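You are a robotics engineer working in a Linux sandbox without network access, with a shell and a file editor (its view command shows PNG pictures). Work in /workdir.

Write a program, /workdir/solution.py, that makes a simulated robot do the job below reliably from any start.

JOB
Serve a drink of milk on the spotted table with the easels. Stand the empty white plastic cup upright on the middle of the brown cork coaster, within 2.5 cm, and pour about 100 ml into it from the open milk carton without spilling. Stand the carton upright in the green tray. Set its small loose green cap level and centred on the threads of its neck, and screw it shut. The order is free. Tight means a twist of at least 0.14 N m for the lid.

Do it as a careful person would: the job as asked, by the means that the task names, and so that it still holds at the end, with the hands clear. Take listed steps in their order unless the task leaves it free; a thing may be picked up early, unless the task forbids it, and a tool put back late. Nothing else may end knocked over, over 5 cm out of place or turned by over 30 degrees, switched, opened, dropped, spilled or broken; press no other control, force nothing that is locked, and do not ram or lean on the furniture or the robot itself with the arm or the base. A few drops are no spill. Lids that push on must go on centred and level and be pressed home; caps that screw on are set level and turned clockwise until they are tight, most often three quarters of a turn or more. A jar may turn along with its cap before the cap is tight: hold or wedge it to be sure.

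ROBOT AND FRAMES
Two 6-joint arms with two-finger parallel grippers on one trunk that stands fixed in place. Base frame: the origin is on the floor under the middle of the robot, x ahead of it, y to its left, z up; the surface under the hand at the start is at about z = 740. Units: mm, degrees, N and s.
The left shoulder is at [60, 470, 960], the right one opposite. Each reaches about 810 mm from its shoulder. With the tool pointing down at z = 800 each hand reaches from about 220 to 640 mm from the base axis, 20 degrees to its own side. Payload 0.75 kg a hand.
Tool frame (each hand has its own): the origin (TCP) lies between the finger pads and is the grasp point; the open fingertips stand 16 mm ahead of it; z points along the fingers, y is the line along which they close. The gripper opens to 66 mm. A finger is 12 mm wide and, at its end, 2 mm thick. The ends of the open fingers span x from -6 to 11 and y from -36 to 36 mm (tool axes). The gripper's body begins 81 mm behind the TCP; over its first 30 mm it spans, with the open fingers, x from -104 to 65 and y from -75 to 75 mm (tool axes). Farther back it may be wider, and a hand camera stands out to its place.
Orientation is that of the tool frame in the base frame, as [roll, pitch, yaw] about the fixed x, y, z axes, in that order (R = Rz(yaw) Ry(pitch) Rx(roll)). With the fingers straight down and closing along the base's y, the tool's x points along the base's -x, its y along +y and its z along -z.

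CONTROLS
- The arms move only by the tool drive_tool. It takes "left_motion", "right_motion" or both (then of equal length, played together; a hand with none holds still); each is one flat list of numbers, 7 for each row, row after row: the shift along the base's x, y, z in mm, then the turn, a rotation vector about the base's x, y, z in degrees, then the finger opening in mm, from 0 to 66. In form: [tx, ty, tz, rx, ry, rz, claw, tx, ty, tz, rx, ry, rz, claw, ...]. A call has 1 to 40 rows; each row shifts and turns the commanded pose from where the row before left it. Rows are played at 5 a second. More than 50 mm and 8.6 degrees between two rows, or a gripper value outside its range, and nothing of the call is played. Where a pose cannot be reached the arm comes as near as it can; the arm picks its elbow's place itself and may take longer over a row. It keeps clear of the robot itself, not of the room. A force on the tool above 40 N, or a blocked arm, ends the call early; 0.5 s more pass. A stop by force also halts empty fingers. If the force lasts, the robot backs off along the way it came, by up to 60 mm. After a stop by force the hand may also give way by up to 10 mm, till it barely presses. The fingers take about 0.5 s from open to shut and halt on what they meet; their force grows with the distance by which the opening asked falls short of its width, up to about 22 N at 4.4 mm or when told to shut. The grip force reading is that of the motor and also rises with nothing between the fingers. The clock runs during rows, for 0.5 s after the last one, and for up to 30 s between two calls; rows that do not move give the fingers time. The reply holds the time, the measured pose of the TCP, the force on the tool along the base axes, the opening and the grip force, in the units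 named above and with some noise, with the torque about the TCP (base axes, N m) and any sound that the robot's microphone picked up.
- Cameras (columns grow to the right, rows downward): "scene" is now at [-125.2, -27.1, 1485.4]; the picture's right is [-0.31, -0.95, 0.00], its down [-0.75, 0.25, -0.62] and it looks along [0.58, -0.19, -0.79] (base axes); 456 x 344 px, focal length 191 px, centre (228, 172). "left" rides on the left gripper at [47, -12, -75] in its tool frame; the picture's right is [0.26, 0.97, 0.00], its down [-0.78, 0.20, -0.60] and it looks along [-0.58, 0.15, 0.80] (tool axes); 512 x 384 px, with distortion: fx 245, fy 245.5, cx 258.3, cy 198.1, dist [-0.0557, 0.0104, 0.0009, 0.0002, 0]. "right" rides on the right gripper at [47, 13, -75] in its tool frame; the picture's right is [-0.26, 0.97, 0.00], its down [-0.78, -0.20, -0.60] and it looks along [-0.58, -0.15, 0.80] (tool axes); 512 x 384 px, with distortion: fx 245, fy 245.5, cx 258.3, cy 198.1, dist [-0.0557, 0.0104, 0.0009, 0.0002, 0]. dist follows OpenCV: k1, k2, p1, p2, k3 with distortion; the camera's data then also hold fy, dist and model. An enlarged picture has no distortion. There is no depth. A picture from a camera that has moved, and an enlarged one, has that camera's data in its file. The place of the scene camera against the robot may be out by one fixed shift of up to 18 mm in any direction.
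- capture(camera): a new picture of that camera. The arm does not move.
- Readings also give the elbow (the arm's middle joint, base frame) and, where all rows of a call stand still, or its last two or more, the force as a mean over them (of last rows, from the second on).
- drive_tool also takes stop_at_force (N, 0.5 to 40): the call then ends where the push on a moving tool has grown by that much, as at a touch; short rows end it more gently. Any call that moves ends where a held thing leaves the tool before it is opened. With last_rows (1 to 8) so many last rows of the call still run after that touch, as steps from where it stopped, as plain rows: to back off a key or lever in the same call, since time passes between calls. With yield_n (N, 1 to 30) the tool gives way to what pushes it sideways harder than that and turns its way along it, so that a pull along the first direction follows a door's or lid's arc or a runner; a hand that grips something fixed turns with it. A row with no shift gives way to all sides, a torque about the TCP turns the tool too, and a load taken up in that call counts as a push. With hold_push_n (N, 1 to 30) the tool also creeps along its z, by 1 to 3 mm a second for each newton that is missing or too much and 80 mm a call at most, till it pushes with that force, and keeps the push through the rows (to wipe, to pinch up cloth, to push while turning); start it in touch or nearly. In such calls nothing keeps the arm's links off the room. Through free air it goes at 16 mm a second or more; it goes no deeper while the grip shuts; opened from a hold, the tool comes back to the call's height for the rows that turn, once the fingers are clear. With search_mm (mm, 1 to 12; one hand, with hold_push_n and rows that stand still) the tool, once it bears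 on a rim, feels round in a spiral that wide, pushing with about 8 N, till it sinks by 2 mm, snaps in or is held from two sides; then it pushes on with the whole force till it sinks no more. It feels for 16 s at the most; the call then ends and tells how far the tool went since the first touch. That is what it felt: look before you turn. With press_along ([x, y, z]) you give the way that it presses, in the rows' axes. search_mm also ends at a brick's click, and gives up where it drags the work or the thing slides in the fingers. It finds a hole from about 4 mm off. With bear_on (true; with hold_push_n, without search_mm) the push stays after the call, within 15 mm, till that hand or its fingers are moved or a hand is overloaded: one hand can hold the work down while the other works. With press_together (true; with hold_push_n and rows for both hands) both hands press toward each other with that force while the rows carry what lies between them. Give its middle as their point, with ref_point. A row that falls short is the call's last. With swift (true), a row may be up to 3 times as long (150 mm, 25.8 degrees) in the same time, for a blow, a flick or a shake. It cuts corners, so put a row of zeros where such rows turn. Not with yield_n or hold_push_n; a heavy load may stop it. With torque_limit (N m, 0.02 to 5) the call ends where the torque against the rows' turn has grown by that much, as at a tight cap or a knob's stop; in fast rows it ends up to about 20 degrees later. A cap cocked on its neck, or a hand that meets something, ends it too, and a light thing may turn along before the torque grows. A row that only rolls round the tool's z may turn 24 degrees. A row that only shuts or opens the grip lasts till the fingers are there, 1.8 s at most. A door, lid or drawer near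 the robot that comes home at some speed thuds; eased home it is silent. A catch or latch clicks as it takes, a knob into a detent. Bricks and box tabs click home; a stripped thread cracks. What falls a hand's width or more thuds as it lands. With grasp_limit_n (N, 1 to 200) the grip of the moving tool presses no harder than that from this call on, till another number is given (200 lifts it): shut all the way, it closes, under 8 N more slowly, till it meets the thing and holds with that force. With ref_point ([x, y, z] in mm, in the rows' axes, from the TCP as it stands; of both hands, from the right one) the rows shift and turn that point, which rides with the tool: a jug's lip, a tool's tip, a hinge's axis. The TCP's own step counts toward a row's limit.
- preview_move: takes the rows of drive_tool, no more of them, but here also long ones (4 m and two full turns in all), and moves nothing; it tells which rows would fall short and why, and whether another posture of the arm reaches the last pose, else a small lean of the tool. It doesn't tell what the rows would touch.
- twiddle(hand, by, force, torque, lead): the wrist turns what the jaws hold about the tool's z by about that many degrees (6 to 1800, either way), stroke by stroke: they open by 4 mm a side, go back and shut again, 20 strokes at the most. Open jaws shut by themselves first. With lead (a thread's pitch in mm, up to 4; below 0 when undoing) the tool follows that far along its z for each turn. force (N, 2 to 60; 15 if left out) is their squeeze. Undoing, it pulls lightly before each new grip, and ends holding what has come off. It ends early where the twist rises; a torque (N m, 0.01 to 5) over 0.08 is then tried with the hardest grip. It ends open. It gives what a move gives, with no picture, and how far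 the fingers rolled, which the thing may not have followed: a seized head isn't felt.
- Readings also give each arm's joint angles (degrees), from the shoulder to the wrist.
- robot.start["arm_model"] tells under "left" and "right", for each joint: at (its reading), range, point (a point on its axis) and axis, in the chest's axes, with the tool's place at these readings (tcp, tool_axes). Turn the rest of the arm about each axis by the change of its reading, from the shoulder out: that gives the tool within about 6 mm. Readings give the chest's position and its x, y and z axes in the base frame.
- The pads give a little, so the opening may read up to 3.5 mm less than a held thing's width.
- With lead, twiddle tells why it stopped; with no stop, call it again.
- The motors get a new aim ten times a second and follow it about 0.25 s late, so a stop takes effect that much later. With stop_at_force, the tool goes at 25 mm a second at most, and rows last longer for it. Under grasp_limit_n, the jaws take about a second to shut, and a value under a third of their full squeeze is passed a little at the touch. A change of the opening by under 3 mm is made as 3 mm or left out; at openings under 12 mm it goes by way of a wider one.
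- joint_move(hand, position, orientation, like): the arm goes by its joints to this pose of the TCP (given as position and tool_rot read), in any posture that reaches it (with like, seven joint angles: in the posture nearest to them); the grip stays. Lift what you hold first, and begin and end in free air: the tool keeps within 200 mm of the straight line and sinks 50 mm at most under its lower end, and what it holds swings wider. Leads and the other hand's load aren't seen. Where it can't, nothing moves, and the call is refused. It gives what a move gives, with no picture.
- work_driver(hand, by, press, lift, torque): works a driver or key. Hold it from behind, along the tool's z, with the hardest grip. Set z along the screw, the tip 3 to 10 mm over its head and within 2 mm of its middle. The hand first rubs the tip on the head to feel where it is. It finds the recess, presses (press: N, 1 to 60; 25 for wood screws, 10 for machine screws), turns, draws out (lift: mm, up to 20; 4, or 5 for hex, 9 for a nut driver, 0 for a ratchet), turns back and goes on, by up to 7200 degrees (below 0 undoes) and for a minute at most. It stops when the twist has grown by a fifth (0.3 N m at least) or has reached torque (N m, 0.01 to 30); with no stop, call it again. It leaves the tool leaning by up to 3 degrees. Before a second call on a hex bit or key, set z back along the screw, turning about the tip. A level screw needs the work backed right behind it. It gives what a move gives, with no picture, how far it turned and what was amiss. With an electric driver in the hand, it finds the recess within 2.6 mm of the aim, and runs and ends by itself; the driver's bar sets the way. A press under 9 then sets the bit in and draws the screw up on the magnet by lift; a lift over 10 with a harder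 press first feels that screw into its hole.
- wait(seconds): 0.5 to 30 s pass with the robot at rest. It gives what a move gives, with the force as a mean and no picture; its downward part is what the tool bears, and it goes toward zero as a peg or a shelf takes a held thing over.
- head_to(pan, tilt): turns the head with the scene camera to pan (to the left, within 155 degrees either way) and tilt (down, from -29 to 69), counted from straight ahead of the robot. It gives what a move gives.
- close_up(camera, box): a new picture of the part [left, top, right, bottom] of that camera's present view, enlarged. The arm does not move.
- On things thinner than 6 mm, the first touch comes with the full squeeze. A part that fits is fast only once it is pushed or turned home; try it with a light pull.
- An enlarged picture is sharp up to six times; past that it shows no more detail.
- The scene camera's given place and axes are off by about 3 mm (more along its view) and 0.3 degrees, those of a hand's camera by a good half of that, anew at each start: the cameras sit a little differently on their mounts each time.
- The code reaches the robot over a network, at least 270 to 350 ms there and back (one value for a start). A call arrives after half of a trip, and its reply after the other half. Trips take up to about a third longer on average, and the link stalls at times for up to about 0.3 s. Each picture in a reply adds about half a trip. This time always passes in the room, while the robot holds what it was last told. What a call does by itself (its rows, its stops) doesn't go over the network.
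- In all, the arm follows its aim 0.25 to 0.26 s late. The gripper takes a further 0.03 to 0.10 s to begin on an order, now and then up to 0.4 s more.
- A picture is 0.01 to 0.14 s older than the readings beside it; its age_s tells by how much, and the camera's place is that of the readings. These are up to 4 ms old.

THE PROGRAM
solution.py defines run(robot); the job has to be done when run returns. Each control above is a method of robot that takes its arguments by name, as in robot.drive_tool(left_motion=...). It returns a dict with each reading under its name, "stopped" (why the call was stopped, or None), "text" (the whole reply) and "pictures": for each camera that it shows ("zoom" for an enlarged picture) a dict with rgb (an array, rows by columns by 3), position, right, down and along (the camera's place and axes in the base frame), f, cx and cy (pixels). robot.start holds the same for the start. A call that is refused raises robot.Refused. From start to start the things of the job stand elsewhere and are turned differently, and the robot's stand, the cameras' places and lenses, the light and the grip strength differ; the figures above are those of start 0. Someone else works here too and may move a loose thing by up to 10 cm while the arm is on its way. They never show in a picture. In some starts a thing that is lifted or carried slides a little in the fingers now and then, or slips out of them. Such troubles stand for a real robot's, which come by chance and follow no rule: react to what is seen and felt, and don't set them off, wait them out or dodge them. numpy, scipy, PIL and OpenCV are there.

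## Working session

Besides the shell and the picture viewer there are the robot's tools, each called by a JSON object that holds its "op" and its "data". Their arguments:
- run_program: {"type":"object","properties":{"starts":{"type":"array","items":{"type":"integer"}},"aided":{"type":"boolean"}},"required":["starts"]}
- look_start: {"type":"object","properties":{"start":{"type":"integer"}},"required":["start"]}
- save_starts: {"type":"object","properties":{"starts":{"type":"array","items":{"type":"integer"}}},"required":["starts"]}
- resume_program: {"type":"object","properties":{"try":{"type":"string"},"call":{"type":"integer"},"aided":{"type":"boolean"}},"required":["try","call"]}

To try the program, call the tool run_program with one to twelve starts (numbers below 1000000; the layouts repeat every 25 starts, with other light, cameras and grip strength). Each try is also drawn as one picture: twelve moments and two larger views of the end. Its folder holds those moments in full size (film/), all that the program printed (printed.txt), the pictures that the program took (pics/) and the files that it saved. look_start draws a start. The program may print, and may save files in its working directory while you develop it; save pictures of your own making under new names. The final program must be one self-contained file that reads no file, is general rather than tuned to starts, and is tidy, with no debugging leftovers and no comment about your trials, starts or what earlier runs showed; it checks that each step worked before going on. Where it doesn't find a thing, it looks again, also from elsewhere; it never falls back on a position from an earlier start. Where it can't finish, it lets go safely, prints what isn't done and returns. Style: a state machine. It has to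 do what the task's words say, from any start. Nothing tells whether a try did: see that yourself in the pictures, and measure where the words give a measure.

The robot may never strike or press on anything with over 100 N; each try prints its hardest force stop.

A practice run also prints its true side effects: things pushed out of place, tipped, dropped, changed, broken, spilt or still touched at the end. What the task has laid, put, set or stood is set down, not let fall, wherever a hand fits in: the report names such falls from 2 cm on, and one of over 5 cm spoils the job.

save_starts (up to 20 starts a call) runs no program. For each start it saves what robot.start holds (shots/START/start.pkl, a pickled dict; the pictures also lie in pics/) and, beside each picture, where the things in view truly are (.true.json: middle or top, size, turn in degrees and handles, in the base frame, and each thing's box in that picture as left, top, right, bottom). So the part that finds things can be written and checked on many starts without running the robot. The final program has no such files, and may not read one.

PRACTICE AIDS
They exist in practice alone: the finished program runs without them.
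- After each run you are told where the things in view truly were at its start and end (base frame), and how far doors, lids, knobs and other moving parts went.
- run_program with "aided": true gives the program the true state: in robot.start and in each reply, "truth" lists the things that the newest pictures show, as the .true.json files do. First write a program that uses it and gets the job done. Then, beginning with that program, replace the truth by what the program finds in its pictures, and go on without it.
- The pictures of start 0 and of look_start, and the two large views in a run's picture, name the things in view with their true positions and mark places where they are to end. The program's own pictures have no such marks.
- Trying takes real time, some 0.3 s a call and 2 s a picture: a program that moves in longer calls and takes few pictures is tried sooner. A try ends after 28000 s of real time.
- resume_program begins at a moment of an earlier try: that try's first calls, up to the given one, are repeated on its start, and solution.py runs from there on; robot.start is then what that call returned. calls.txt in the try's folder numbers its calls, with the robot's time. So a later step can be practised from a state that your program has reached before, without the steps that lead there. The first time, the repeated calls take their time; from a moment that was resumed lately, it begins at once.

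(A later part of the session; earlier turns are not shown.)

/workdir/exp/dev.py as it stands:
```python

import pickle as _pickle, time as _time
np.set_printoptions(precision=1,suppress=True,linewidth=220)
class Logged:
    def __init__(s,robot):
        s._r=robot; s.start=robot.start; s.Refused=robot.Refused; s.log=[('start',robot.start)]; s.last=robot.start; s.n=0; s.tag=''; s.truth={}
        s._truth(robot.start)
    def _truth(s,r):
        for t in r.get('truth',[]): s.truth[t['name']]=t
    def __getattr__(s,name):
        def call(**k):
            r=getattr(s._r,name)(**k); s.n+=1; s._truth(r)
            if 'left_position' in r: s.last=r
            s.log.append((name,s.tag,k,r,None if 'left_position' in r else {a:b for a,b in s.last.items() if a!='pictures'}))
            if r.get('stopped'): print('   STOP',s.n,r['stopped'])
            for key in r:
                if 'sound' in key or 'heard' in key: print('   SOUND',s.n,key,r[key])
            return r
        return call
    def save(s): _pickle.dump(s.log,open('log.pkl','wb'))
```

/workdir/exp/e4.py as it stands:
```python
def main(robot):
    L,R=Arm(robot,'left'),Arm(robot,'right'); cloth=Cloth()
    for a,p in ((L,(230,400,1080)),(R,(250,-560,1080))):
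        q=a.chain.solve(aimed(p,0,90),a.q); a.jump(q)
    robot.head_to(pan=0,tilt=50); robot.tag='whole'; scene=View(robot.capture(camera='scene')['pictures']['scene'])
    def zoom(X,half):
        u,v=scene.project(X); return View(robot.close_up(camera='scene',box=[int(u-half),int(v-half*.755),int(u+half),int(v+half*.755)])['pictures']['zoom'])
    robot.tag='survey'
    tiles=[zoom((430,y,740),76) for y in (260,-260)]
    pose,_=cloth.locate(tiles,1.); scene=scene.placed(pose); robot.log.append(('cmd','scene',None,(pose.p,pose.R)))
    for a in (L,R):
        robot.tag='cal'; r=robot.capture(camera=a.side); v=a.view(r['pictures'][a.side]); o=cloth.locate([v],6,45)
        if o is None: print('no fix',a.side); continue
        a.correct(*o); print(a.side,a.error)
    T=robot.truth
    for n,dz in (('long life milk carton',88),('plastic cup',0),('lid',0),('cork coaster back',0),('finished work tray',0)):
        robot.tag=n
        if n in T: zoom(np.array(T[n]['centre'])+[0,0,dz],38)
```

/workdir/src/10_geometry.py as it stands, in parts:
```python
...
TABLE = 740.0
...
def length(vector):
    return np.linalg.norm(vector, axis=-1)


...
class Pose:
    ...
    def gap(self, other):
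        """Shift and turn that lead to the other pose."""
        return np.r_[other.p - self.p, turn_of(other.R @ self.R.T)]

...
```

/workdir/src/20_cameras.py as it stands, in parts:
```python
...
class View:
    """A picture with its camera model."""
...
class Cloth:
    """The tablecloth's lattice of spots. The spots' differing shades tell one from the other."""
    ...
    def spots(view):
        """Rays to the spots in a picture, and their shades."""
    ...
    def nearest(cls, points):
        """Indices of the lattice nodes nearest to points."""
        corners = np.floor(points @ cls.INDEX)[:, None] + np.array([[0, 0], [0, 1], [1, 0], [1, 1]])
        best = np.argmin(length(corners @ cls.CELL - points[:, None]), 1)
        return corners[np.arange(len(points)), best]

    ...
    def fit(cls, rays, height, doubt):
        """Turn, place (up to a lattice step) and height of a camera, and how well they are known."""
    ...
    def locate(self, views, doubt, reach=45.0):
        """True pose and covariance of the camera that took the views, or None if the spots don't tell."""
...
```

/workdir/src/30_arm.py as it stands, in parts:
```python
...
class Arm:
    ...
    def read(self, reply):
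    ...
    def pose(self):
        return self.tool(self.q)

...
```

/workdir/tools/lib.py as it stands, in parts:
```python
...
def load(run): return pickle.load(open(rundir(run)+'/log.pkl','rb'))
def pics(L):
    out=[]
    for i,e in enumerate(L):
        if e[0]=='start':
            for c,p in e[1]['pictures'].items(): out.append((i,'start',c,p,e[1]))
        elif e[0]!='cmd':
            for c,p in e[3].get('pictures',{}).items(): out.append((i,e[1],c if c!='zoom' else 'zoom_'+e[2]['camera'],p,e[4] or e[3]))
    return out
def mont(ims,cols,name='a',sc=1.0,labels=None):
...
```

{"op": "run_program", "data": {"starts": [100,101,102,103,105,108,112,113,114,115,121,123], "aided": true}}

```text
start 100: the program crashed; ended at 0 s after 0 calls; force stops 0; side effects: none; picture: runs/009_start100/film.png
truly, at the start (base frame, mm): plastic cup middle [535.0, -242.0, 782.0], turned 17.0 degrees; cork coaster back middle [247.0, -226.0, 742.0], turned 143.0 degrees; long life milk carton middle [414.0, -154.0, 842.0], turned 52.0 degrees; finished tray top [340.0, 40.0, 744.0], turned -90.0 degrees; finished work tray middle [340.0, 40.0, 752.0], turned -90.0 degrees; lid middle [300.0, 170.0, 745.0], turned 180.0 degrees; near table easel board middle [573.0, 178.0, 909.0], turned to 56.2 degrees (shut 20.0, open 80.0); flower painting middle [540.0, 228.0, 885.0], turned -90.0 degrees; pencil sketch middle [405.0, -225.0, 740.0], its own corners [[396.0, -44.0, 740.0], [231.0, -173.0, 740.0], [414.0, -407.0, 741.0], [579.0, -278.0, 740.0]], 100% lying open; coloured pencil middle [278.0, -349.0, 744.0], turned -160.0 degrees; blank canvas middle [553.0, -582.0, 952.0], turned -90.0 degrees; far table easel board middle [543.0, -572.0,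 909.0], turned to 56.2 degrees (shut 20.0, open 80.0)
truly, at the end (base frame, mm): plastic cup middle [535.0, -242.0, 782.0], turned 17.0 degrees; cork coaster back middle [247.0, -226.0, 742.0], turned 143.0 degrees; long life milk carton middle [414.0, -154.0, 842.0], turned 52.0 degrees; finished tray top [340.0, 40.0, 744.0], turned -90.0 degrees; finished work tray middle [340.0, 40.0, 752.0], turned -90.0 degrees; lid middle [300.0, 170.0, 745.0], turned 180.0 degrees; near table easel board middle [573.0, 178.0, 909.0], turned to 56.2 degrees (shut 20.0, open 80.0); flower painting middle [540.0, 228.0, 885.0], turned -90.0 degrees; pencil sketch middle [405.0, -225.0, 740.0], its own corners [[396.0, -44.0, 740.0], [231.0, -173.0, 740.0], [414.0, -407.0, 741.0], [579.0, -278.0, 740.0]], 100% lying open; coloured pencil middle [278.0, -349.0, 744.0], turned -160.0 degrees; blank canvas middle [553.0, -582.0, 952.0], turned -90.0 degrees; far table easel board middle [543.0, -572.0, 909.0], turned to 56.2 degrees (shut 20.0, open 80.0)
truly, parts that move: near table easel board turns from 20 (shut) to 80 (open) degrees: 56.2 at the start, 56.2 to 56.2 on the way, 56.2 at the end; far table easel board turns from 20 (shut) to 80 (open) degrees: 56.2 at the start, 56.2 to 56.2 on the way, 56.2 at the end
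Traceback (most recent call last):
KeyError: 'run'

start 101: the program crashed; ended at 0 s after 0 calls; force stops 0; side effects: none; picture: runs/009_start101/film.png
truly, at the start (base frame, mm): plastic cup middle [508.0, -62.0, 782.0], turned -14.0 degrees; cork coaster back middle [399.0, -140.0, 742.0], turned -123.0 degrees; long life milk carton middle [326.0, -18.0, 842.0], turned -125.0 degrees; finished tray top [390.0, 140.0, 744.0], turned -90.0 degrees; finished work tray middle [390.0, 140.0, 752.0], turned -90.0 degrees; lid middle [350.0, 270.0, 745.0], turned 180.0 degrees; near table easel board middle [623.0, 278.0, 909.0], turned to 56.2 degrees (shut 20.0, open 80.0); coloured pencil middle [328.0, -249.0, 744.0], turned -160.0 degrees; flower painting middle [590.0, 328.0, 885.0], turned -90.0 degrees; pencil sketch middle [455.0, -125.0, 740.0], its own corners [[446.0, 56.0, 740.0], [281.0, -73.0, 740.0], [464.0, -307.0, 741.0], [629.0, -178.0, 740.0]], 100% lying open
truly, at the end (base frame, mm): plastic cup middle [508.0, -62.0, 782.0], turned -14.0 degrees; cork coaster back middle [399.0, -140.0, 742.0], turned -123.0 degrees; long life milk carton middle [326.0, -18.0, 842.0], turned -125.0 degrees; finished tray top [390.0, 140.0, 744.0], turned -90.0 degrees; finished work tray middle [390.0, 140.0, 752.0], turned -90.0 degrees; lid middle [350.0, 270.0, 745.0], turned 180.0 degrees; near table easel board middle [623.0, 278.0, 909.0], turned to 56.2 degrees (shut 20.0, open 80.0); coloured pencil middle [328.0, -249.0, 744.0], turned -160.0 degrees; flower painting middle [590.0, 328.0, 885.0], turned -90.0 degrees; pencil sketch middle [455.0, -125.0, 740.0], its own corners [[446.0, 56.0, 740.0], [281.0, -73.0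, 740.0], [464.0, -307.0, 741.0], [629.0, -178.0, 740.0]], 100% lying open
truly, parts that move: near table easel board turns from 20 (shut) to 80 (open) degrees: 56.2 at the start, 56.2 to 56.2 on the way, 56.2 at the end
Traceback (most recent call last):
KeyError: 'run'

start 102: the program crashed; ended at 0 s after 0 calls; force stops 0; side effects: none; picture: runs/009_start102/film.png
truly, at the start (base frame, mm): plastic cup middle [406.0, -167.0, 782.0], turned -30.0 degrees; cork coaster back middle [261.0, -182.0, 742.0], turned 92.0 degrees; long life milk carton middle [323.0, -52.0, 842.0], turned -14.0 degrees; finished tray top [340.0, 90.0, 744.0], turned -90.0 degrees; finished work tray middle [340.0, 90.0, 752.0], turned -90.0 degrees; near table easel board middle [573.0, 228.0, 909.0], turned to 56.2 degrees (shut 20.0, open 80.0); flower painting middle [540.0, 278.0, 885.0], turned -90.0 degrees; pencil sketch middle [405.0, -175.0, 740.0], its own corners [[396.0, 6.0, 740.0], [231.0, -123.0, 740.0], [414.0, -357.0, 741.0], [579.0, -228.0, 740.0]], 100% lying open; lid middle [300.0, 220.0, 745.0], turned 180.0 degrees; coloured pencil middle [278.0, -299.0, 744.0], turned -160.0 degrees; far table easel board middle [543.0, -522.0, 909.0], turned to 56.2 degrees (shut 20.0, open 80.0); blank canvas middle [553.0, -532.0, 952.0], turned -90.0 degrees
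truly, at the end (base frame, mm): plastic cup middle [406.0, -167.0, 782.0], turned -30.0 degrees; cork coaster back middle [261.0, -182.0, 742.0], turned 92.0 degrees; long life milk carton middle [323.0, -52.0, 842.0], turned -14.0 degrees; finished tray top [340.0, 90.0, 744.0], turned -90.0 degrees; finished work tray middle [340.0, 90.0, 752.0], turned -90.0 degrees; near table easel board middle [573.0, 228.0, 909.0], turned to 56.2 degrees (shut 20.0, open 80.0); flower painting middle [540.0, 278.0, 885.0], turned -90.0 degrees; pencil sketch middle [405.0, -175.0, 740.0], its own corners [[396.0, 6.0, 740.0], [231.0, -123.0, 740.0], [414.0, -357.0, 741.0], [579.0, -228.0, 740.0]], 100% lying open; lid middle [300.0, 220.0, 745.0], turned 180.0 degrees; coloured pencil middle [278.0, -299.0, 744.0], turned -160.0 degrees; far table easel board middle [543.0, -522.0, 909.0], turned to 56.2 degrees (shut 20.0, open 80.0); blank canvas middle [553.0, -532.0, 952.0], turned -90.0 degrees
truly, parts that move: near table easel board turns from 20 (shut) to 80 (open) degrees: 56.2 at the start, 56.2 to 56.2 on the way, 56.2 at the end; far table easel board turns from 20 (shut) to 80 (open) degrees: 56.2 at the start, 56.2 to 56.2 on the way, 56.2 at the end
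Traceback (most recent call last):
KeyError: 'run'

start 103: the program crashed; ended at 0 s after 0 calls; force stops 0; side effects: none; picture: runs/009_start103/film.png
truly, at the start (base frame, mm): plastic cup middle [519.0, -115.0, 782.0], turned 115.0 degrees; cork coaster back middle [404.0, -236.0, 742.0], turned 168.0 degrees; long life milk carton middle [296.0, -140.0, 842.0], turned -45.0 degrees; finished tray top [336.0, 45.0, 744.0], turned 87.0 degrees; finished work tray middle [336.0, 45.0, 752.0], turned 87.0 degrees; lid middle [350.0, 170.0, 745.0], turned -180.0 degrees; near table easel board middle [623.0, 178.0, 909.0], turned to 56.2 degrees (shut 20.0, open 80.0); flower painting middle [589.0, 228.0, 885.0], turned -90.0 degrees; coloured pencil middle [328.0, -349.0, 744.0], turned -160.0 degrees; pencil sketch middle [455.0, -225.0, 740.0], its own corners [[446.0, -43.0, 740.0], [281.0, -173.0, 740.0], [464.0, -407.0, 741.0], [629.0, -277.0, 740.0]], 100% lying open
truly, at the end (base frame, mm): plastic cup middle [519.0, -115.0, 782.0], turned 115.0 degrees; cork coaster back middle [404.0, -236.0, 742.0], turned 168.0 degrees; long life milk carton middle [296.0, -140.0, 842.0], turned -45.0 degrees; finished tray top [336.0, 45.0, 744.0], turned 87.0 degrees; finished work tray middle [336.0, 45.0, 752.0], turned 87.0 degrees; lid middle [350.0, 170.0, 745.0], turned -180.0 degrees; near table easel board middle [623.0, 178.0, 909.0], turned to 56.2 degrees (shut 20.0, open 80.0); flower painting middle [589.0, 228.0, 885.0], turned -90.0 degrees; coloured pencil middle [328.0, -349.0, 744.0], turned -160.0 degrees; pencil sketch middle [455.0, -225.0, 740.0], its own corners [[446.0, -43.0, 740.0], [281.0, -173.0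, 740.0], [464.0, -407.0, 741.0], [629.0, -277.0, 740.0]], 100% lying open
truly, parts that move: near table easel board turns from 20 (shut) to 80 (open) degrees: 56.2 at the start, 56.2 to 56.2 on the way, 56.2 at the end
Traceback (most recent call last):
KeyError: 'run'

start 105: the program crashed; ended at 0 s after 0 calls; force stops 0; side effects: none; picture: runs/009_start105/film.png
truly, at the start (base frame, mm): plastic cup middle [478.0, -186.0, 782.0], turned -51.0 degrees; cork coaster back middle [253.0, -240.0, 742.0], turned -71.0 degrees; long life milk carton middle [324.0, -129.0, 842.0], turned 4.0 degrees; finished tray top [290.0, 40.0, 744.0], turned -90.0 degrees; finished work tray middle [290.0, 40.0, 752.0], turned -90.0 degrees; near table easel board middle [523.0, 178.0, 909.0], turned to 56.2 degrees (shut 20.0, open 80.0); flower painting middle [490.0, 228.0, 885.0], turned -90.0 degrees; lid middle [250.0, 170.0, 745.0], turned 180.0 degrees; pencil sketch middle [355.0, -225.0, 740.0], its own corners [[346.0, -44.0, 740.0], [181.0, -173.0, 740.0], [364.0, -407.0, 741.0], [529.0, -278.0, 740.0]], 100% lying open; coloured pencil middle [228.0, -349.0, 744.0], turned -160.0 degrees
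truly, at the end (base frame, mm): plastic cup middle [478.0, -186.0, 782.0], turned -51.0 degrees; cork coaster back middle [253.0, -240.0, 742.0], turned -71.0 degrees; long life milk carton middle [324.0, -129.0, 842.0], turned 4.0 degrees; finished tray top [290.0, 40.0, 744.0], turned -90.0 degrees; finished work tray middle [290.0, 40.0, 752.0], turned -90.0 degrees; near table easel board middle [523.0, 178.0, 909.0], turned to 56.2 degrees (shut 20.0, open 80.0); flower painting middle [490.0, 228.0, 885.0], turned -90.0 degrees; lid middle [250.0, 170.0, 745.0], turned 180.0 degrees; pencil sketch middle [355.0, -225.0, 740.0], its own corners [[346.0, -44.0, 740.0], [181.0, -173.0, 740.0], [364.0, -407.0, 741.0], [529.0, -278.0, 740.0]], 100% lying open; coloured pencil middle [228.0, -349.0, 744.0], turned -160.0 degrees
truly, parts that move: near table easel board turns from 20 (shut) to 80 (open) degrees: 56.2 at the start, 56.2 to 56.2 on the way, 56.2 at the end
Traceback (most recent call last):
KeyError: 'run'

start 108: the program crashed; ended at 0 s after 0 calls; force stops 0; side effects: none; picture: runs/009_start108/film.png
truly, at the start (base frame, mm): plastic cup middle [598.0, -187.0, 782.0], turned 105.0 degrees; cork coaster back middle [377.0, -200.0, 742.0], turned -166.0 degrees; long life milk carton middle [431.0, -77.0, 842.0], turned -134.0 degrees; finished tray top [440.0, 90.0, 744.0], turned -90.0 degrees; coloured pencil middle [378.0, -299.0, 744.0], turned -160.0 degrees; lid middle [400.0, 220.0, 745.0], turned 180.0 degrees; finished work tray middle [440.0, 90.0, 752.0], turned -90.0 degrees; pencil sketch middle [505.0, -175.0, 740.0], its own corners [[496.0, 6.0, 740.0], [331.0, -123.0, 741.0], [514.0,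 -357.0, 741.0], [679.0, -228.0, 740.0]], 100% lying open; flower painting middle [640.0, 278.0, 885.0], turned -90.0 degrees; near table easel board middle [673.0, 228.0, 909.0], turned to 56.2 degrees (shut 20.0, open 80.0); far table easel board middle [643.0, -522.0, 909.0], turned to 56.2 degrees (shut 20.0, open 80.0); blank canvas middle [653.0, -532.0, 952.0], turned -90.0 degrees
truly, at the end (base frame, mm): plastic cup middle [598.0, -187.0, 782.0], turned 105.0 degrees; cork coaster back middle [377.0, -200.0, 742.0], turned -166.0 degrees; long life milk carton middle [431.0, -77.0, 842.0], turned -134.0 degrees; finished tray top [440.0, 90.0, 744.0], turned -90.0 degrees; coloured pencil middle [378.0, -299.0, 744.0], turned -160.0 degrees; lid middle [400.0, 220.0, 745.0], turned 180.0 degrees; finished work tray middle [440.0, 90.0, 752.0], turned -90.0 degrees; pencil sketch middle [505.0, -175.0, 740.0], its own corners [[496.0, 6.0, 740.0], [331.0, -123.0, 741.0], [514.0, -357.0, 741.0], [679.0, -228.0, 740.0]], 100% lying open; flower painting middle [640.0, 278.0, 885.0], turned -90.0 degrees; near table easel board middle [673.0, 228.0, 909.0], turned to 56.2 degrees (shut 20.0, open 80.0); far table easel board middle [643.0, -522.0, 909.0], turned to 56.2 degrees (shut 20.0, open 80.0); blank canvas middle [653.0, -532.0, 952.0], turned -90.0 degrees
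truly, parts that move: near table easel board turns from 20 (shut) to 80 (open) degrees: 56.2 at the start, 56.2 to 56.2 on the way, 56.2 at the end; far table easel board turns from 20 (shut) to 80 (open) degrees: 56.2 at the start, 56.2 to 56.2 on the way, 56.2 at the end
Traceback (most recent call last):
KeyError: 'run'

start 112: the program crashed; ended at 0 s after 0 calls; force stops 0; side effects: none; picture: runs/009_start112/film.png
truly, at the start (base frame, mm): plastic cup middle [596.0, -101.0, 782.0], turned -69.0 degrees; cork coaster back middle [428.0, -88.0, 742.0], turned -8.0 degrees; long life milk carton middle [508.0, 23.0, 842.0], turned -98.0 degrees; finished tray top [440.0, 190.0, 744.0], turned -90.0 degrees; finished work tray middle [440.0, 190.0, 752.0], turned -90.0 degrees; paint palette middle [450.0, -800.0, 745.0], turned -168.0 degrees; lid middle [400.0, 320.0, 745.0], turned 180.0 degrees; pencil sketch middle [465.0, -535.0, 740.0], its own corners [[565.0, -435.0, 740.0], [355.0, -446.0, 740.0], [365.0, -636.0, 740.0], [575.0, -625.0, 740.0]], 100% lying open; blank canvas middle [653.0, -432.0, 952.0], turned -90.0 degrees; near table easel board middle [673.0, 328.0, 909.0], turned to 56.2 degrees (shut 20.0, open 80.0); flower painting middle [640.0, 378.0, 885.0], turned -90.0 degrees; far table easel board middle [643.0, -422.0, 909.0], turned to 56.2 degrees (shut 20.0, open 80.0)
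truly, at the end (base frame, mm): plastic cup middle [596.0, -101.0, 782.0], turned -69.0 degrees; cork coaster back middle [428.0, -88.0, 742.0], turned -8.0 degrees; long life milk carton middle [508.0, 23.0, 842.0], turned -98.0 degrees; finished tray top [440.0, 190.0, 744.0], turned -90.0 degrees; finished work tray middle [440.0, 190.0, 752.0], turned -90.0 degrees; paint palette middle [450.0, -800.0, 745.0], turned -168.0 degrees; lid middle [400.0, 320.0, 745.0], turned 180.0 degrees; pencil sketch middle [465.0, -535.0, 740.0], its own corners [[565.0, -435.0, 740.0], [355.0, -446.0, 740.0], [365.0, -636.0, 740.0], [575.0, -625.0, 740.0]], 100% lying open; blank canvas middle [653.0, -432.0, 952.0], turned -90.0 degrees; near table easel board middle [673.0, 328.0, 909.0], turned to 56.2 degrees (shut 20.0, open 80.0); flower painting middle [640.0, 378.0, 885.0], turned -90.0 degrees; far table easel board middle [643.0, -422.0, 909.0], turned to 56.2 degrees (shut 20.0, open 80.0)
truly, parts that move: near table easel board turns from 20 (shut) to 80 (open) degrees: 56.2 at the start, 56.2 to 56.2 on the way, 56.2 at the end; far table easel board turns from 20 (shut) to 80 (open) degrees: 56.2 at the start, 56.2 to 56.2 on the way, 56.2 at the end
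Traceback (most recent call last):
KeyError: 'run'

start 113: the program crashed; ended at 0 s after 0 calls; force stops 0; side effects: none; picture: runs/009_start113/film.png
truly, at the start (base frame, mm): plastic cup middle [573.0, -285.0, 782.0], turned 32.0 degrees; cork coaster back middle [316.0, -196.0, 742.0], turned 25.0 degrees; long life milk carton middle [487.0, -122.0, 842.0], turned 107.0 degrees; finished tray top [340.0, 40.0, 744.0], turned -90.0 degrees; finished work tray middle [340.0, 40.0, 752.0], turned -90.0 degrees; lid middle [300.0, 170.0, 745.0], turned -180.0 degrees; pencil sketch middle [405.0, -225.0, 740.0], its own corners [[396.0, -43.0, 740.0], [231.0, -173.0, 740.0], [414.0, -407.0, 741.0], [579.0, -277.0, 740.0]], 100% lying open; near table easel board middle [573.0, 178.0, 909.0], turned to 56.2 degrees (shut 20.0, open 80.0); coloured pencil middle [278.0, -349.0, 744.0], turned -160.0 degrees; flower painting middle [539.0, 228.0, 885.0], turned -90.0 degrees; blank canvas middle [554.0, -582.0, 952.0], turned -90.0 degrees; far table easel board middle [543.0, -572.0, 909.0], turned to 56.2 degrees (shut 20.0, open 80.0)
truly, at the end (base frame, mm): plastic cup middle [573.0, -285.0, 782.0], turned 32.0 degrees; cork coaster back middle [316.0, -196.0, 742.0], turned 25.0 degrees; long life milk carton middle [487.0, -122.0, 842.0], turned 107.0 degrees; finished tray top [340.0, 40.0, 744.0], turned -90.0 degrees; finished work tray middle [340.0, 40.0, 752.0], turned -90.0 degrees; lid middle [300.0, 170.0, 745.0], turned -180.0 degrees; pencil sketch middle [405.0, -225.0, 740.0], its own corners [[396.0, -43.0, 740.0], [231.0, -173.0, 740.0], [414.0, -407.0, 741.0], [579.0, -277.0, 740.0]], 100% lying open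; near table easel board middle [573.0, 178.0, 909.0], turned to 56.2 degrees (shut 20.0, open 80.0); coloured pencil middle [278.0, -349.0, 744.0], turned -160.0 degrees; flower painting middle [539.0, 228.0, 885.0], turned -90.0 degrees; blank canvas middle [554.0, -582.0, 952.0], turned -90.0 degrees; far table easel board middle [543.0, -572.0, 909.0], turned to 56.2 degrees (shut 20.0, open 80.0)
truly, parts that move: near table easel board turns from 20 (shut) to 80 (open) degrees: 56.2 at the start, 56.2 to 56.2 on the way, 56.2 at the end; far table easel board turns from 20 (shut) to 80 (open) degrees: 56.2 at the start, 56.2 to 56.2 on the way, 56.2 at the end
Traceback (most recent call last):
KeyError: 'run'

start 114: the program crashed; ended at 0 s after 0 calls; force stops 0; side effects: none; picture: runs/009_start114/film.png
truly, at the start (base frame, mm): plastic cup middle [369.0, -89.0, 782.0], turned 136.0 degrees; cork coaster back middle [310.0, -220.0, 742.0], turned 180.0 degrees; long life milk carton middle [246.0, -93.0, 842.0], turned 107.0 degrees; finished tray top [290.0, 90.0, 744.0], turned -90.0 degrees; finished work tray middle [290.0, 90.0, 752.0], turned -90.0 degrees; near table easel board middle [523.0, 228.0, 909.0], turned to 56.2 degrees (shut 20.0, open 80.0); flower painting middle [489.0, 278.0, 885.0], turned -90.0 degrees; lid middle [250.0, 220.0, 745.0], turned -180.0 degrees; pencil sketch middle [355.0, -175.0, 740.0], its own corners [[346.0, 7.0, 740.0], [181.0, -123.0, 741.0], [364.0, -357.0, 741.0], [529.0, -227.0, 740.0]], 100% lying open; coloured pencil middle [228.0, -299.0, 744.0], turned -160.0 degrees; blank canvas middle [504.0, -532.0, 952.0], turned -90.0 degrees; far table easel board middle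 [493.0, -522.0, 909.0], turned to 56.2 degrees (shut 20.0, open 80.0)
truly, at the end (base frame, mm): plastic cup middle [369.0, -89.0, 782.0], turned 136.0 degrees; cork coaster back middle [310.0, -220.0, 742.0], turned 180.0 degrees; long life milk carton middle [246.0, -93.0, 842.0], turned 107.0 degrees; finished tray top [290.0, 90.0, 744.0], turned -90.0 degrees; finished work tray middle [290.0, 90.0, 752.0], turned -90.0 degrees; near table easel board middle [523.0, 228.0, 909.0], turned to 56.2 degrees (shut 20.0, open 80.0); flower painting middle [489.0, 278.0, 885.0], turned -90.0 degrees; lid middle [250.0, 220.0, 745.0], turned -180.0 degrees; pencil sketch middle [355.0, -175.0, 740.0], its own corners [[346.0, 7.0, 740.0], [181.0, -123.0, 741.0], [364.0, -357.0, 741.0], [529.0, -227.0, 740.0]], 100% lying open; coloured pencil middle [228.0, -299.0, 744.0], turned -160.0 degrees; blank canvas middle [504.0, -532.0, 952.0], turned -90.0 degrees; far table easel board middle [493.0, -522.0, 909.0], turned to 56.2 degrees (shut 20.0, open 80.0)
truly, parts that move: near table easel board turns from 20 (shut) to 80 (open) degrees: 56.2 at the start, 56.2 to 56.2 on the way, 56.2 at the end; far table easel board turns from 20 (shut) to 80 (open) degrees: 56.2 at the start, 56.2 to 56.2 on the way, 56.2 at the end
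Traceback (most recent call last):
KeyError: 'run'

start 115: the program crashed; ended at 0 s after 0 calls; force stops 0; side effects: none; picture: runs/009_start115/film.png
truly, at the start (base frame, mm): plastic cup middle [620.0, -177.0, 782.0], turned 68.0 degrees; cork coaster back middle [515.0, -148.0, 742.0], turned 164.0 degrees; long life milk carton middle [574.0, -33.0, 842.0], turned 142.0 degrees; finished tray top [508.0, 149.0, 744.0], turned 88.0 degrees; finished work tray middle [508.0, 149.0, 752.0], turned 88.0 degrees; lid middle [450.0, 270.0, 745.0], turned 180.0 degrees; paint palette middle [500.0, -850.0, 745.0], turned -168.0 degrees; pencil sketch middle [515.0, -585.0, 740.0], its own corners [[615.0, -485.0, 740.0], [405.0, -496.0, 740.0], [415.0, -686.0, 740.0], [625.0, -675.0, 740.0]], 100% lying open; near table easel board middle [723.0, 278.0, 909.0], turned to 56.2 degrees (shut 20.0, open 80.0); flower painting middle [690.0, 328.0, 885.0], turned -90.0 degrees; pencil sketch middle [555.0, -125.0, 740.0], its own corners [[546.0, 56.0, 740.0], [381.0, -73.0, 740.0], [564.0, -307.0, 741.0], [729.0, -178.0, 740.0]], 100% lying open
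truly, at the end (base frame, mm): plastic cup middle [620.0, -177.0, 782.0], turned 68.0 degrees; cork coaster back middle [515.0, -148.0, 742.0], turned 164.0 degrees; long life milk carton middle [574.0, -33.0, 842.0], turned 142.0 degrees; finished tray top [508.0, 149.0, 744.0], turned 88.0 degrees; finished work tray middle [508.0, 149.0, 752.0], turned 88.0 degrees; lid middle [450.0, 270.0, 745.0], turned 180.0 degrees; paint palette middle [500.0, -850.0, 745.0], turned -168.0 degrees; pencil sketch middle [515.0, -585.0, 740.0], its own corners [[615.0, -485.0, 740.0], [405.0, -496.0, 740.0], [415.0, -686.0, 740.0], [625.0, -675.0, 740.0]], 100% lying open; near table easel board middle [723.0, 278.0, 909.0], turned to 56.2 degrees (shut 20.0, open 80.0); flower painting middle [690.0, 328.0, 885.0], turned -90.0 degrees; pencil sketch middle [555.0, -125.0, 740.0], its own corners [[546.0, 56.0, 740.0], [381.0, -73.0, 740.0], [564.0, -307.0, 741.0], [729.0, -178.0, 740.0]], 100% lying open
truly, parts that move: near table easel board turns from 20 (shut) to 80 (open) degrees: 56.2 at the start, 56.2 to 56.2 on the way, 56.2 at the end
Traceback (most recent call last):
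KeyError: 'run'

start 121: the program crashed; ended at 0 s after 0 calls; force stops 0; side effects: none; picture: runs/009_start121/film.png
truly, at the start (base frame, mm): plastic cup middle [523.0, -204.0, 782.0], turned 112.0 degrees; cork coaster back middle [299.0, -258.0, 742.0], turned -88.0 degrees; long life milk carton middle [310.0, -151.0, 842.0], turned 9.0 degrees; finished tray top [340.0, 40.0, 744.0], turned -90.0 degrees; finished work tray middle [340.0, 40.0, 752.0], turned -90.0 degrees; lid middle [300.0, 170.0, 745.0], turned 180.0 degrees; near table easel board middle [573.0, 178.0, 909.0], turned to 56.2 degrees (shut 20.0, open 80.0); flower painting middle [540.0, 228.0, 885.0], turned -90.0 degrees; pencil sketch middle [405.0, -225.0, 740.0], its own corners [[396.0, -44.0, 740.0], [231.0, -173.0, 741.0], [414.0, -407.0, 741.0], [579.0, -278.0, 740.0]], 100% lying open; coloured pencil middle [278.0, -349.0, 744.0], turned -160.0 degrees
truly, at the end (base frame, mm): plastic cup middle [523.0, -204.0, 782.0], turned 112.0 degrees; cork coaster back middle [299.0, -258.0, 742.0], turned -88.0 degrees; long life milk carton middle [310.0, -151.0, 842.0], turned 9.0 degrees; finished tray top [340.0, 40.0, 744.0], turned -90.0 degrees; finished work tray middle [340.0, 40.0, 752.0], turned -90.0 degrees; lid middle [300.0, 170.0, 745.0], turned 180.0 degrees; near table easel board middle [573.0, 178.0, 909.0], turned to 56.2 degrees (shut 20.0, open 80.0); flower painting middle [540.0, 228.0, 885.0], turned -90.0 degrees; pencil sketch middle [405.0, -225.0, 740.0], its own corners [[396.0, -44.0, 740.0], [231.0, -173.0, 741.0], [414.0, -407.0, 741.0], [579.0, -278.0, 740.0]], 100% lying open; coloured pencil middle [278.0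, -349.0, 744.0], turned -160.0 degrees
truly, parts that move: near table easel board turns from 20 (shut) to 80 (open) degrees: 56.2 at the start, 56.2 to 56.2 on the way, 56.2 at the end
Traceback (most recent call last):
KeyError: 'run'

start 123: the program crashed; ended at 0 s after 0 calls; force stops 0; side effects: none; picture: runs/009_start123/film.png
truly, at the start (base frame, mm): plastic cup middle [548.0, -175.0, 782.0], turned 20.0 degrees; cork coaster back middle [354.0, -143.0, 742.0], turned 96.0 degrees; long life milk carton middle [515.0, -13.0, 842.0], turned 12.0 degrees; finished tray top [390.0, 140.0, 744.0], turned -90.0 degrees; paint palette middle [400.0, -850.0, 745.0], turned -168.0 degrees; pencil sketch middle [415.0, -585.0, 740.0], its own corners [[515.0, -485.0, 740.0], [305.0, -496.0, 740.0], [315.0, -685.0, 740.0], [525.0, -674.0, 740.0]], 100% lying open; finished work tray middle [390.0, 140.0, 752.0], turned -90.0 degrees; lid middle [350.0, 270.0, 745.0], turned -180.0 degrees; blank canvas middle [604.0, -482.0, 952.0], turned -90.0 degrees; far table easel board middle [593.0, -472.0, 909.0], turned to 56.2 degrees (shut 20.0, open 80.0); near table easel board middle [623.0, 278.0, 909.0], turned to 56.2 degrees (shut 20.0, open 80.0); flower painting middle [589.0, 328.0, 885.0], turned -90.0 degrees; pencil sketch middle [455.0, -125.0, 740.0], its own corners [[446.0, 57.0, 740.0], [281.0, -73.0, 740.0], [464.0, -307.0, 741.0], [629.0, -177.0, 740.0]], 100% lying open
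truly, at the end (base frame, mm): plastic cup middle [548.0, -175.0, 782.0], turned 20.0 degrees; cork coaster back middle [354.0, -143.0, 742.0], turned 96.0 degrees; long life milk carton middle [515.0, -13.0, 842.0], turned 12.0 degrees; finished tray top [390.0, 140.0, 744.0], turned -90.0 degrees; paint palette middle [400.0, -850.0, 745.0], turned -168.0 degrees; pencil sketch middle [415.0, -585.0, 740.0], its own corners [[515.0, -485.0, 740.0], [305.0, -496.0, 740.0], [315.0, -685.0, 740.0], [525.0, -674.0, 740.0]], 100% lying open; finished work tray middle [390.0, 140.0, 752.0], turned -90.0 degrees; lid middle [350.0, 270.0, 745.0], turned -180.0 degrees; blank canvas middle [604.0, -482.0, 952.0], turned -90.0 degrees; far table easel board middle [593.0, -472.0, 909.0], turned to 56.2 degrees (shut 20.0, open 80.0); near table easel board middle [623.0, 278.0, 909.0], turned to 56.2 degrees (shut 20.0, open 80.0); flower painting middle [589.0, 328.0, 885.0], turned -90.0 degrees; pencil sketch middle [455.0, -125.0, 740.0], its own corners [[446.0, 57.0, 740.0], [281.0, -73.0, 740.0], [464.0, -307.0, 741.0], [629.0, -177.0, 740.0]], 100% lying open
truly, parts that move: far table easel board turns from 20 (shut) to 80 (open) degrees: 56.2 at the start, 56.2 to 56.2 on the way, 56.2 at the end; near table easel board turns from 20 (shut) to 80 (open) degrees: 56.2 at the start, 56.2 to 56.2 on the way, 56.2 at the end
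Traceback (most recent call last):
KeyError: 'run'
```

```bash
cd /workdir && cat >> exp/dev.py <<'EOF'
def run(robot):
    robot=Logged(robot)
    try: main(robot)
    finally: robot.save()
EOF
cat > tools/b.sh <<'EOF'
#!/bin/bash
cd /workdir; cat src/[0-8]*.py exp/dev.py "$@" > solution.py
python -c "
import runpy; d=runpy.run_path('solution.py'); assert 'run' in d and 'main' in d; print('built')"
python -m pyflakes solution.py 2>/dev/null | grep undefined
EOF
chmod +x tools/b.sh; tools/b.sh exp/e4.py; python -m pyflakes --version; rm -rf runs/009*
```

```text
built
python3.13: No module named pyflakes
```

{"op": "run_program", "data": {"starts": [100], "aided": true}}

```text
start 100: the program ran to its end; ended at 12 s after 13 calls; force stops 0; side effects: none; picture: runs/010_start100/film.png
truly, at the start (base frame, mm): plastic cup middle [535.0, -242.0, 782.0], turned 17.0 degrees; cork coaster back middle [247.0, -226.0, 742.0], turned 143.0 degrees; long life milk carton middle [414.0, -154.0, 842.0], turned 52.0 degrees; finished tray top [340.0, 40.0, 744.0], turned -90.0 degrees; finished work tray middle [340.0, 40.0, 752.0], turned -90.0 degrees; lid middle [300.0, 170.0, 745.0], turned 180.0 degrees; near table easel board middle [573.0, 178.0, 909.0], turned to 56.2 degrees (shut 20.0, open 80.0); flower painting middle [540.0, 228.0, 885.0], turned -90.0 degrees; pencil sketch middle [405.0, -225.0, 740.0], its own corners [[396.0, -44.0, 740.0], [231.0, -173.0, 740.0], [414.0, -407.0, 741.0], [579.0, -278.0, 740.0]], 100% lying open; coloured pencil middle [278.0, -349.0, 744.0], turned -160.0 degrees; blank canvas middle [553.0, -582.0, 952.0], turned -90.0 degrees; far table easel board middle [543.0, -572.0, 909.0], turned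 to 56.2 degrees (shut 20.0, open 80.0)
truly, at the end (base frame, mm): plastic cup middle [535.0, -242.0, 782.0], turned 17.0 degrees; cork coaster back middle [247.0, -226.0, 742.0], turned 143.0 degrees; long life milk carton middle [414.0, -154.0, 842.0], turned 52.0 degrees; finished tray top [340.0, 40.0, 744.0], turned -90.0 degrees; blank canvas middle [553.0, -582.0, 952.0], turned -90.0 degrees; far table easel board middle [543.0, -572.0, 909.0], turned to 56.2 degrees (shut 20.0, open 80.0); pencil sketch middle [365.0, -685.0, 740.0], its own corners [[465.0, -585.0, 740.0], [255.0, -596.0, 740.0], [265.0, -785.0, 740.0], [474.0, -775.0, 740.0]], 100% lying open; coloured pencil middle [278.0, -349.0, 744.0], turned -160.0 degrees; flower painting middle [540.0, 228.0, 885.0], turned -90.0 degrees; lid middle [300.0, 170.0, 745.0], turned 180.0 degrees; near table easel board middle [573.0, 178.0, 909.0], turned to 56.2 degrees (shut 20.0, open 80.0)
truly, parts that move: near table easel board turns from 20 (shut) to 80 (open) degrees: 56.2 at the start, 56.2 to 56.2 on the way, 56.2 at the end; far table easel board turns from 20 (shut) to 80 (open) degrees: 56.2 at the start, 56.2 to 56.2 on the way, 56.2 at the end; far table easel stay turns from -45 (shut) to 60 (open) degrees: 0.2 at the start, 0.2 to 0.2 on the way, 0.2 at the end
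no fix left
no fix right
```

```bash
cd /workdir && cat > tools/t3.py <<'EOF'
exec(open('/workdir/tools/lib.py').read())
L=load(sys.argv[1])
P=pics(L)
sel=[p for p in P if p[1] in sys.argv[4:]]
mont([p[3]['rgb'] for p in sel],int(sys.argv[2]),'a',float(sys.argv[3]),[f'{p[0]} {p[1]} {p[2]}' for p in sel])
EOF
python tools/t3.py 010 3 0.9 whole survey cal start
```

```text
(no output)
```

View /workdir/view/a.png

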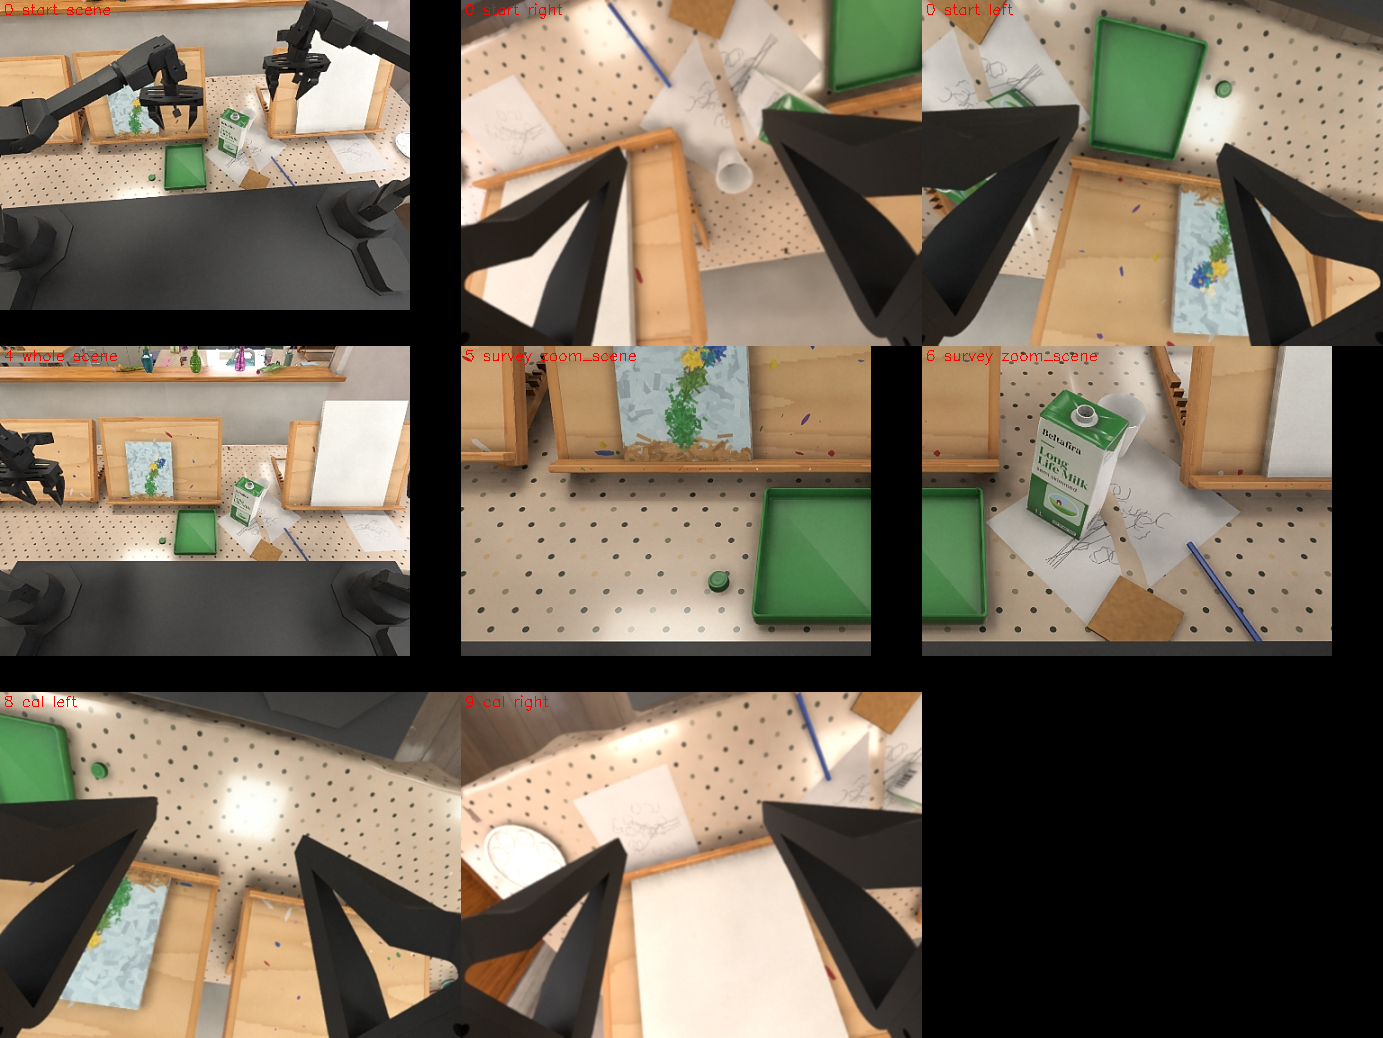

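```bash
cd /workdir && cat > tools/t5.py <<'EOF'
exec(open('/workdir/tools/lib.py').read())
class Fake:
    def __init__(s,st): s.start=st
def probe(cloth,v,doubt=6):
    guess=v.pose; rays,shades=cloth.spots(v)
    x,spread,nodes,good=cloth.fit(rays,guess.p[2]-TABLE,doubt)
    nodes,shades=nodes[good],shades[good]
    middle=cloth.nearest((guess.p[:2]-cloth.origin-x[:2])[None])[0].astype(int); out=[]
    for step in middle+np.array([(i,j) for i in range(-2,3) for j in range(-2,3)]):
        place=cloth.origin+x[:2]+step@cloth.CELL
        pairs=[(cloth.shades[k],s) for k,s in zip(map(tuple,nodes+step),shades) if k in cloth.shades]
        c=np.corrcoef(np.transpose(pairs))[0,1] if len(pairs)>5 else 0
        hit=len(pairs)
        if length(place-guess.p[:2])<60: out.append((round(c*np.sqrt(hit),1),round(c,2),hit,(place-guess.p[:2]).round(0).tolist()))
    print('  n',len(rays),good.sum(),'rot',x[3:],'dz',TABLE+x[2]-guess.p[2]); print('     ',[tuple(float(a) if not isinstance(a,list) else a for a in o) for o in sorted(out,reverse=True)[:4]])
if __name__=='__main__':
    L=load(sys.argv[1]); P=pics(L); cloth=Cloth()
    tiles=[View(p[3]) for p in P if p[1]=='survey']; pose,_=cloth.locate(tiles,1.); print(len(cloth.shades),tiles[0].pose.gap(pose))
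    for p in P:
        if p[2] in('left','right'): print(p[:3]); probe(cloth,View(p[3]))
EOF
python tools/t5.py 010
```

```text
149 [  0.     0.   -12.77   0.06  -0.18  -0.02]
(0, 'start', 'right')
  n 95 81 rot [-0.16  1.65 -0.79] dz 0.9279820402093719
      [(3.2, 0.54, 36.0, [-5.0, -3.0]), (2.1, 0.42, 24.0, [-31.0, -25.0]), (2.0, 0.47, 18.0, [-5.0, -47.0]), (1.8, 0.39, 21.0, [21.0, -25.0])]
(0, 'start', 'left')
  n 93 81 rot [-0.13  2.09 -2.97] dz 1.212858073789448
      [(3.5, 0.45, 61.0, [-3.0, 5.0]), (0.4, 0.07, 42.0, [-29.0, -17.0]), (0.2, 0.04, 37.0, [-55.0, 5.0]), (-0.1, -0.01, 56.0, [23.0, 27.0])]
(8, 'cal', 'left')
  n 120 113 rot [-1.63  1.51 -2.83] dz 1.1160948314670804
      [(1.7, 0.23, 56.0, [-5.0, 2.0]), (0.0, 0.01, 48.0, [21.0, -20.0]), (-0.6, -0.09, 44.0, [47.0, 2.0]), (-1.1, -0.17, 39.0, [-32.0, 24.0])]
(9, 'cal', 'right')
  n 53 46 rot [ 1.68  1.08 -0.83] dz 1.3525323584528905
      [(2.8, 0.65, 19.0, [-3.0, -0.0]), (1.2, 0.37, 10.0, [-55.0, -0.0]), (0.3, 0.09, 14.0, [49.0, -0.0]), (0.1, 0.03, 12.0, [-29.0, 22.0])]
```

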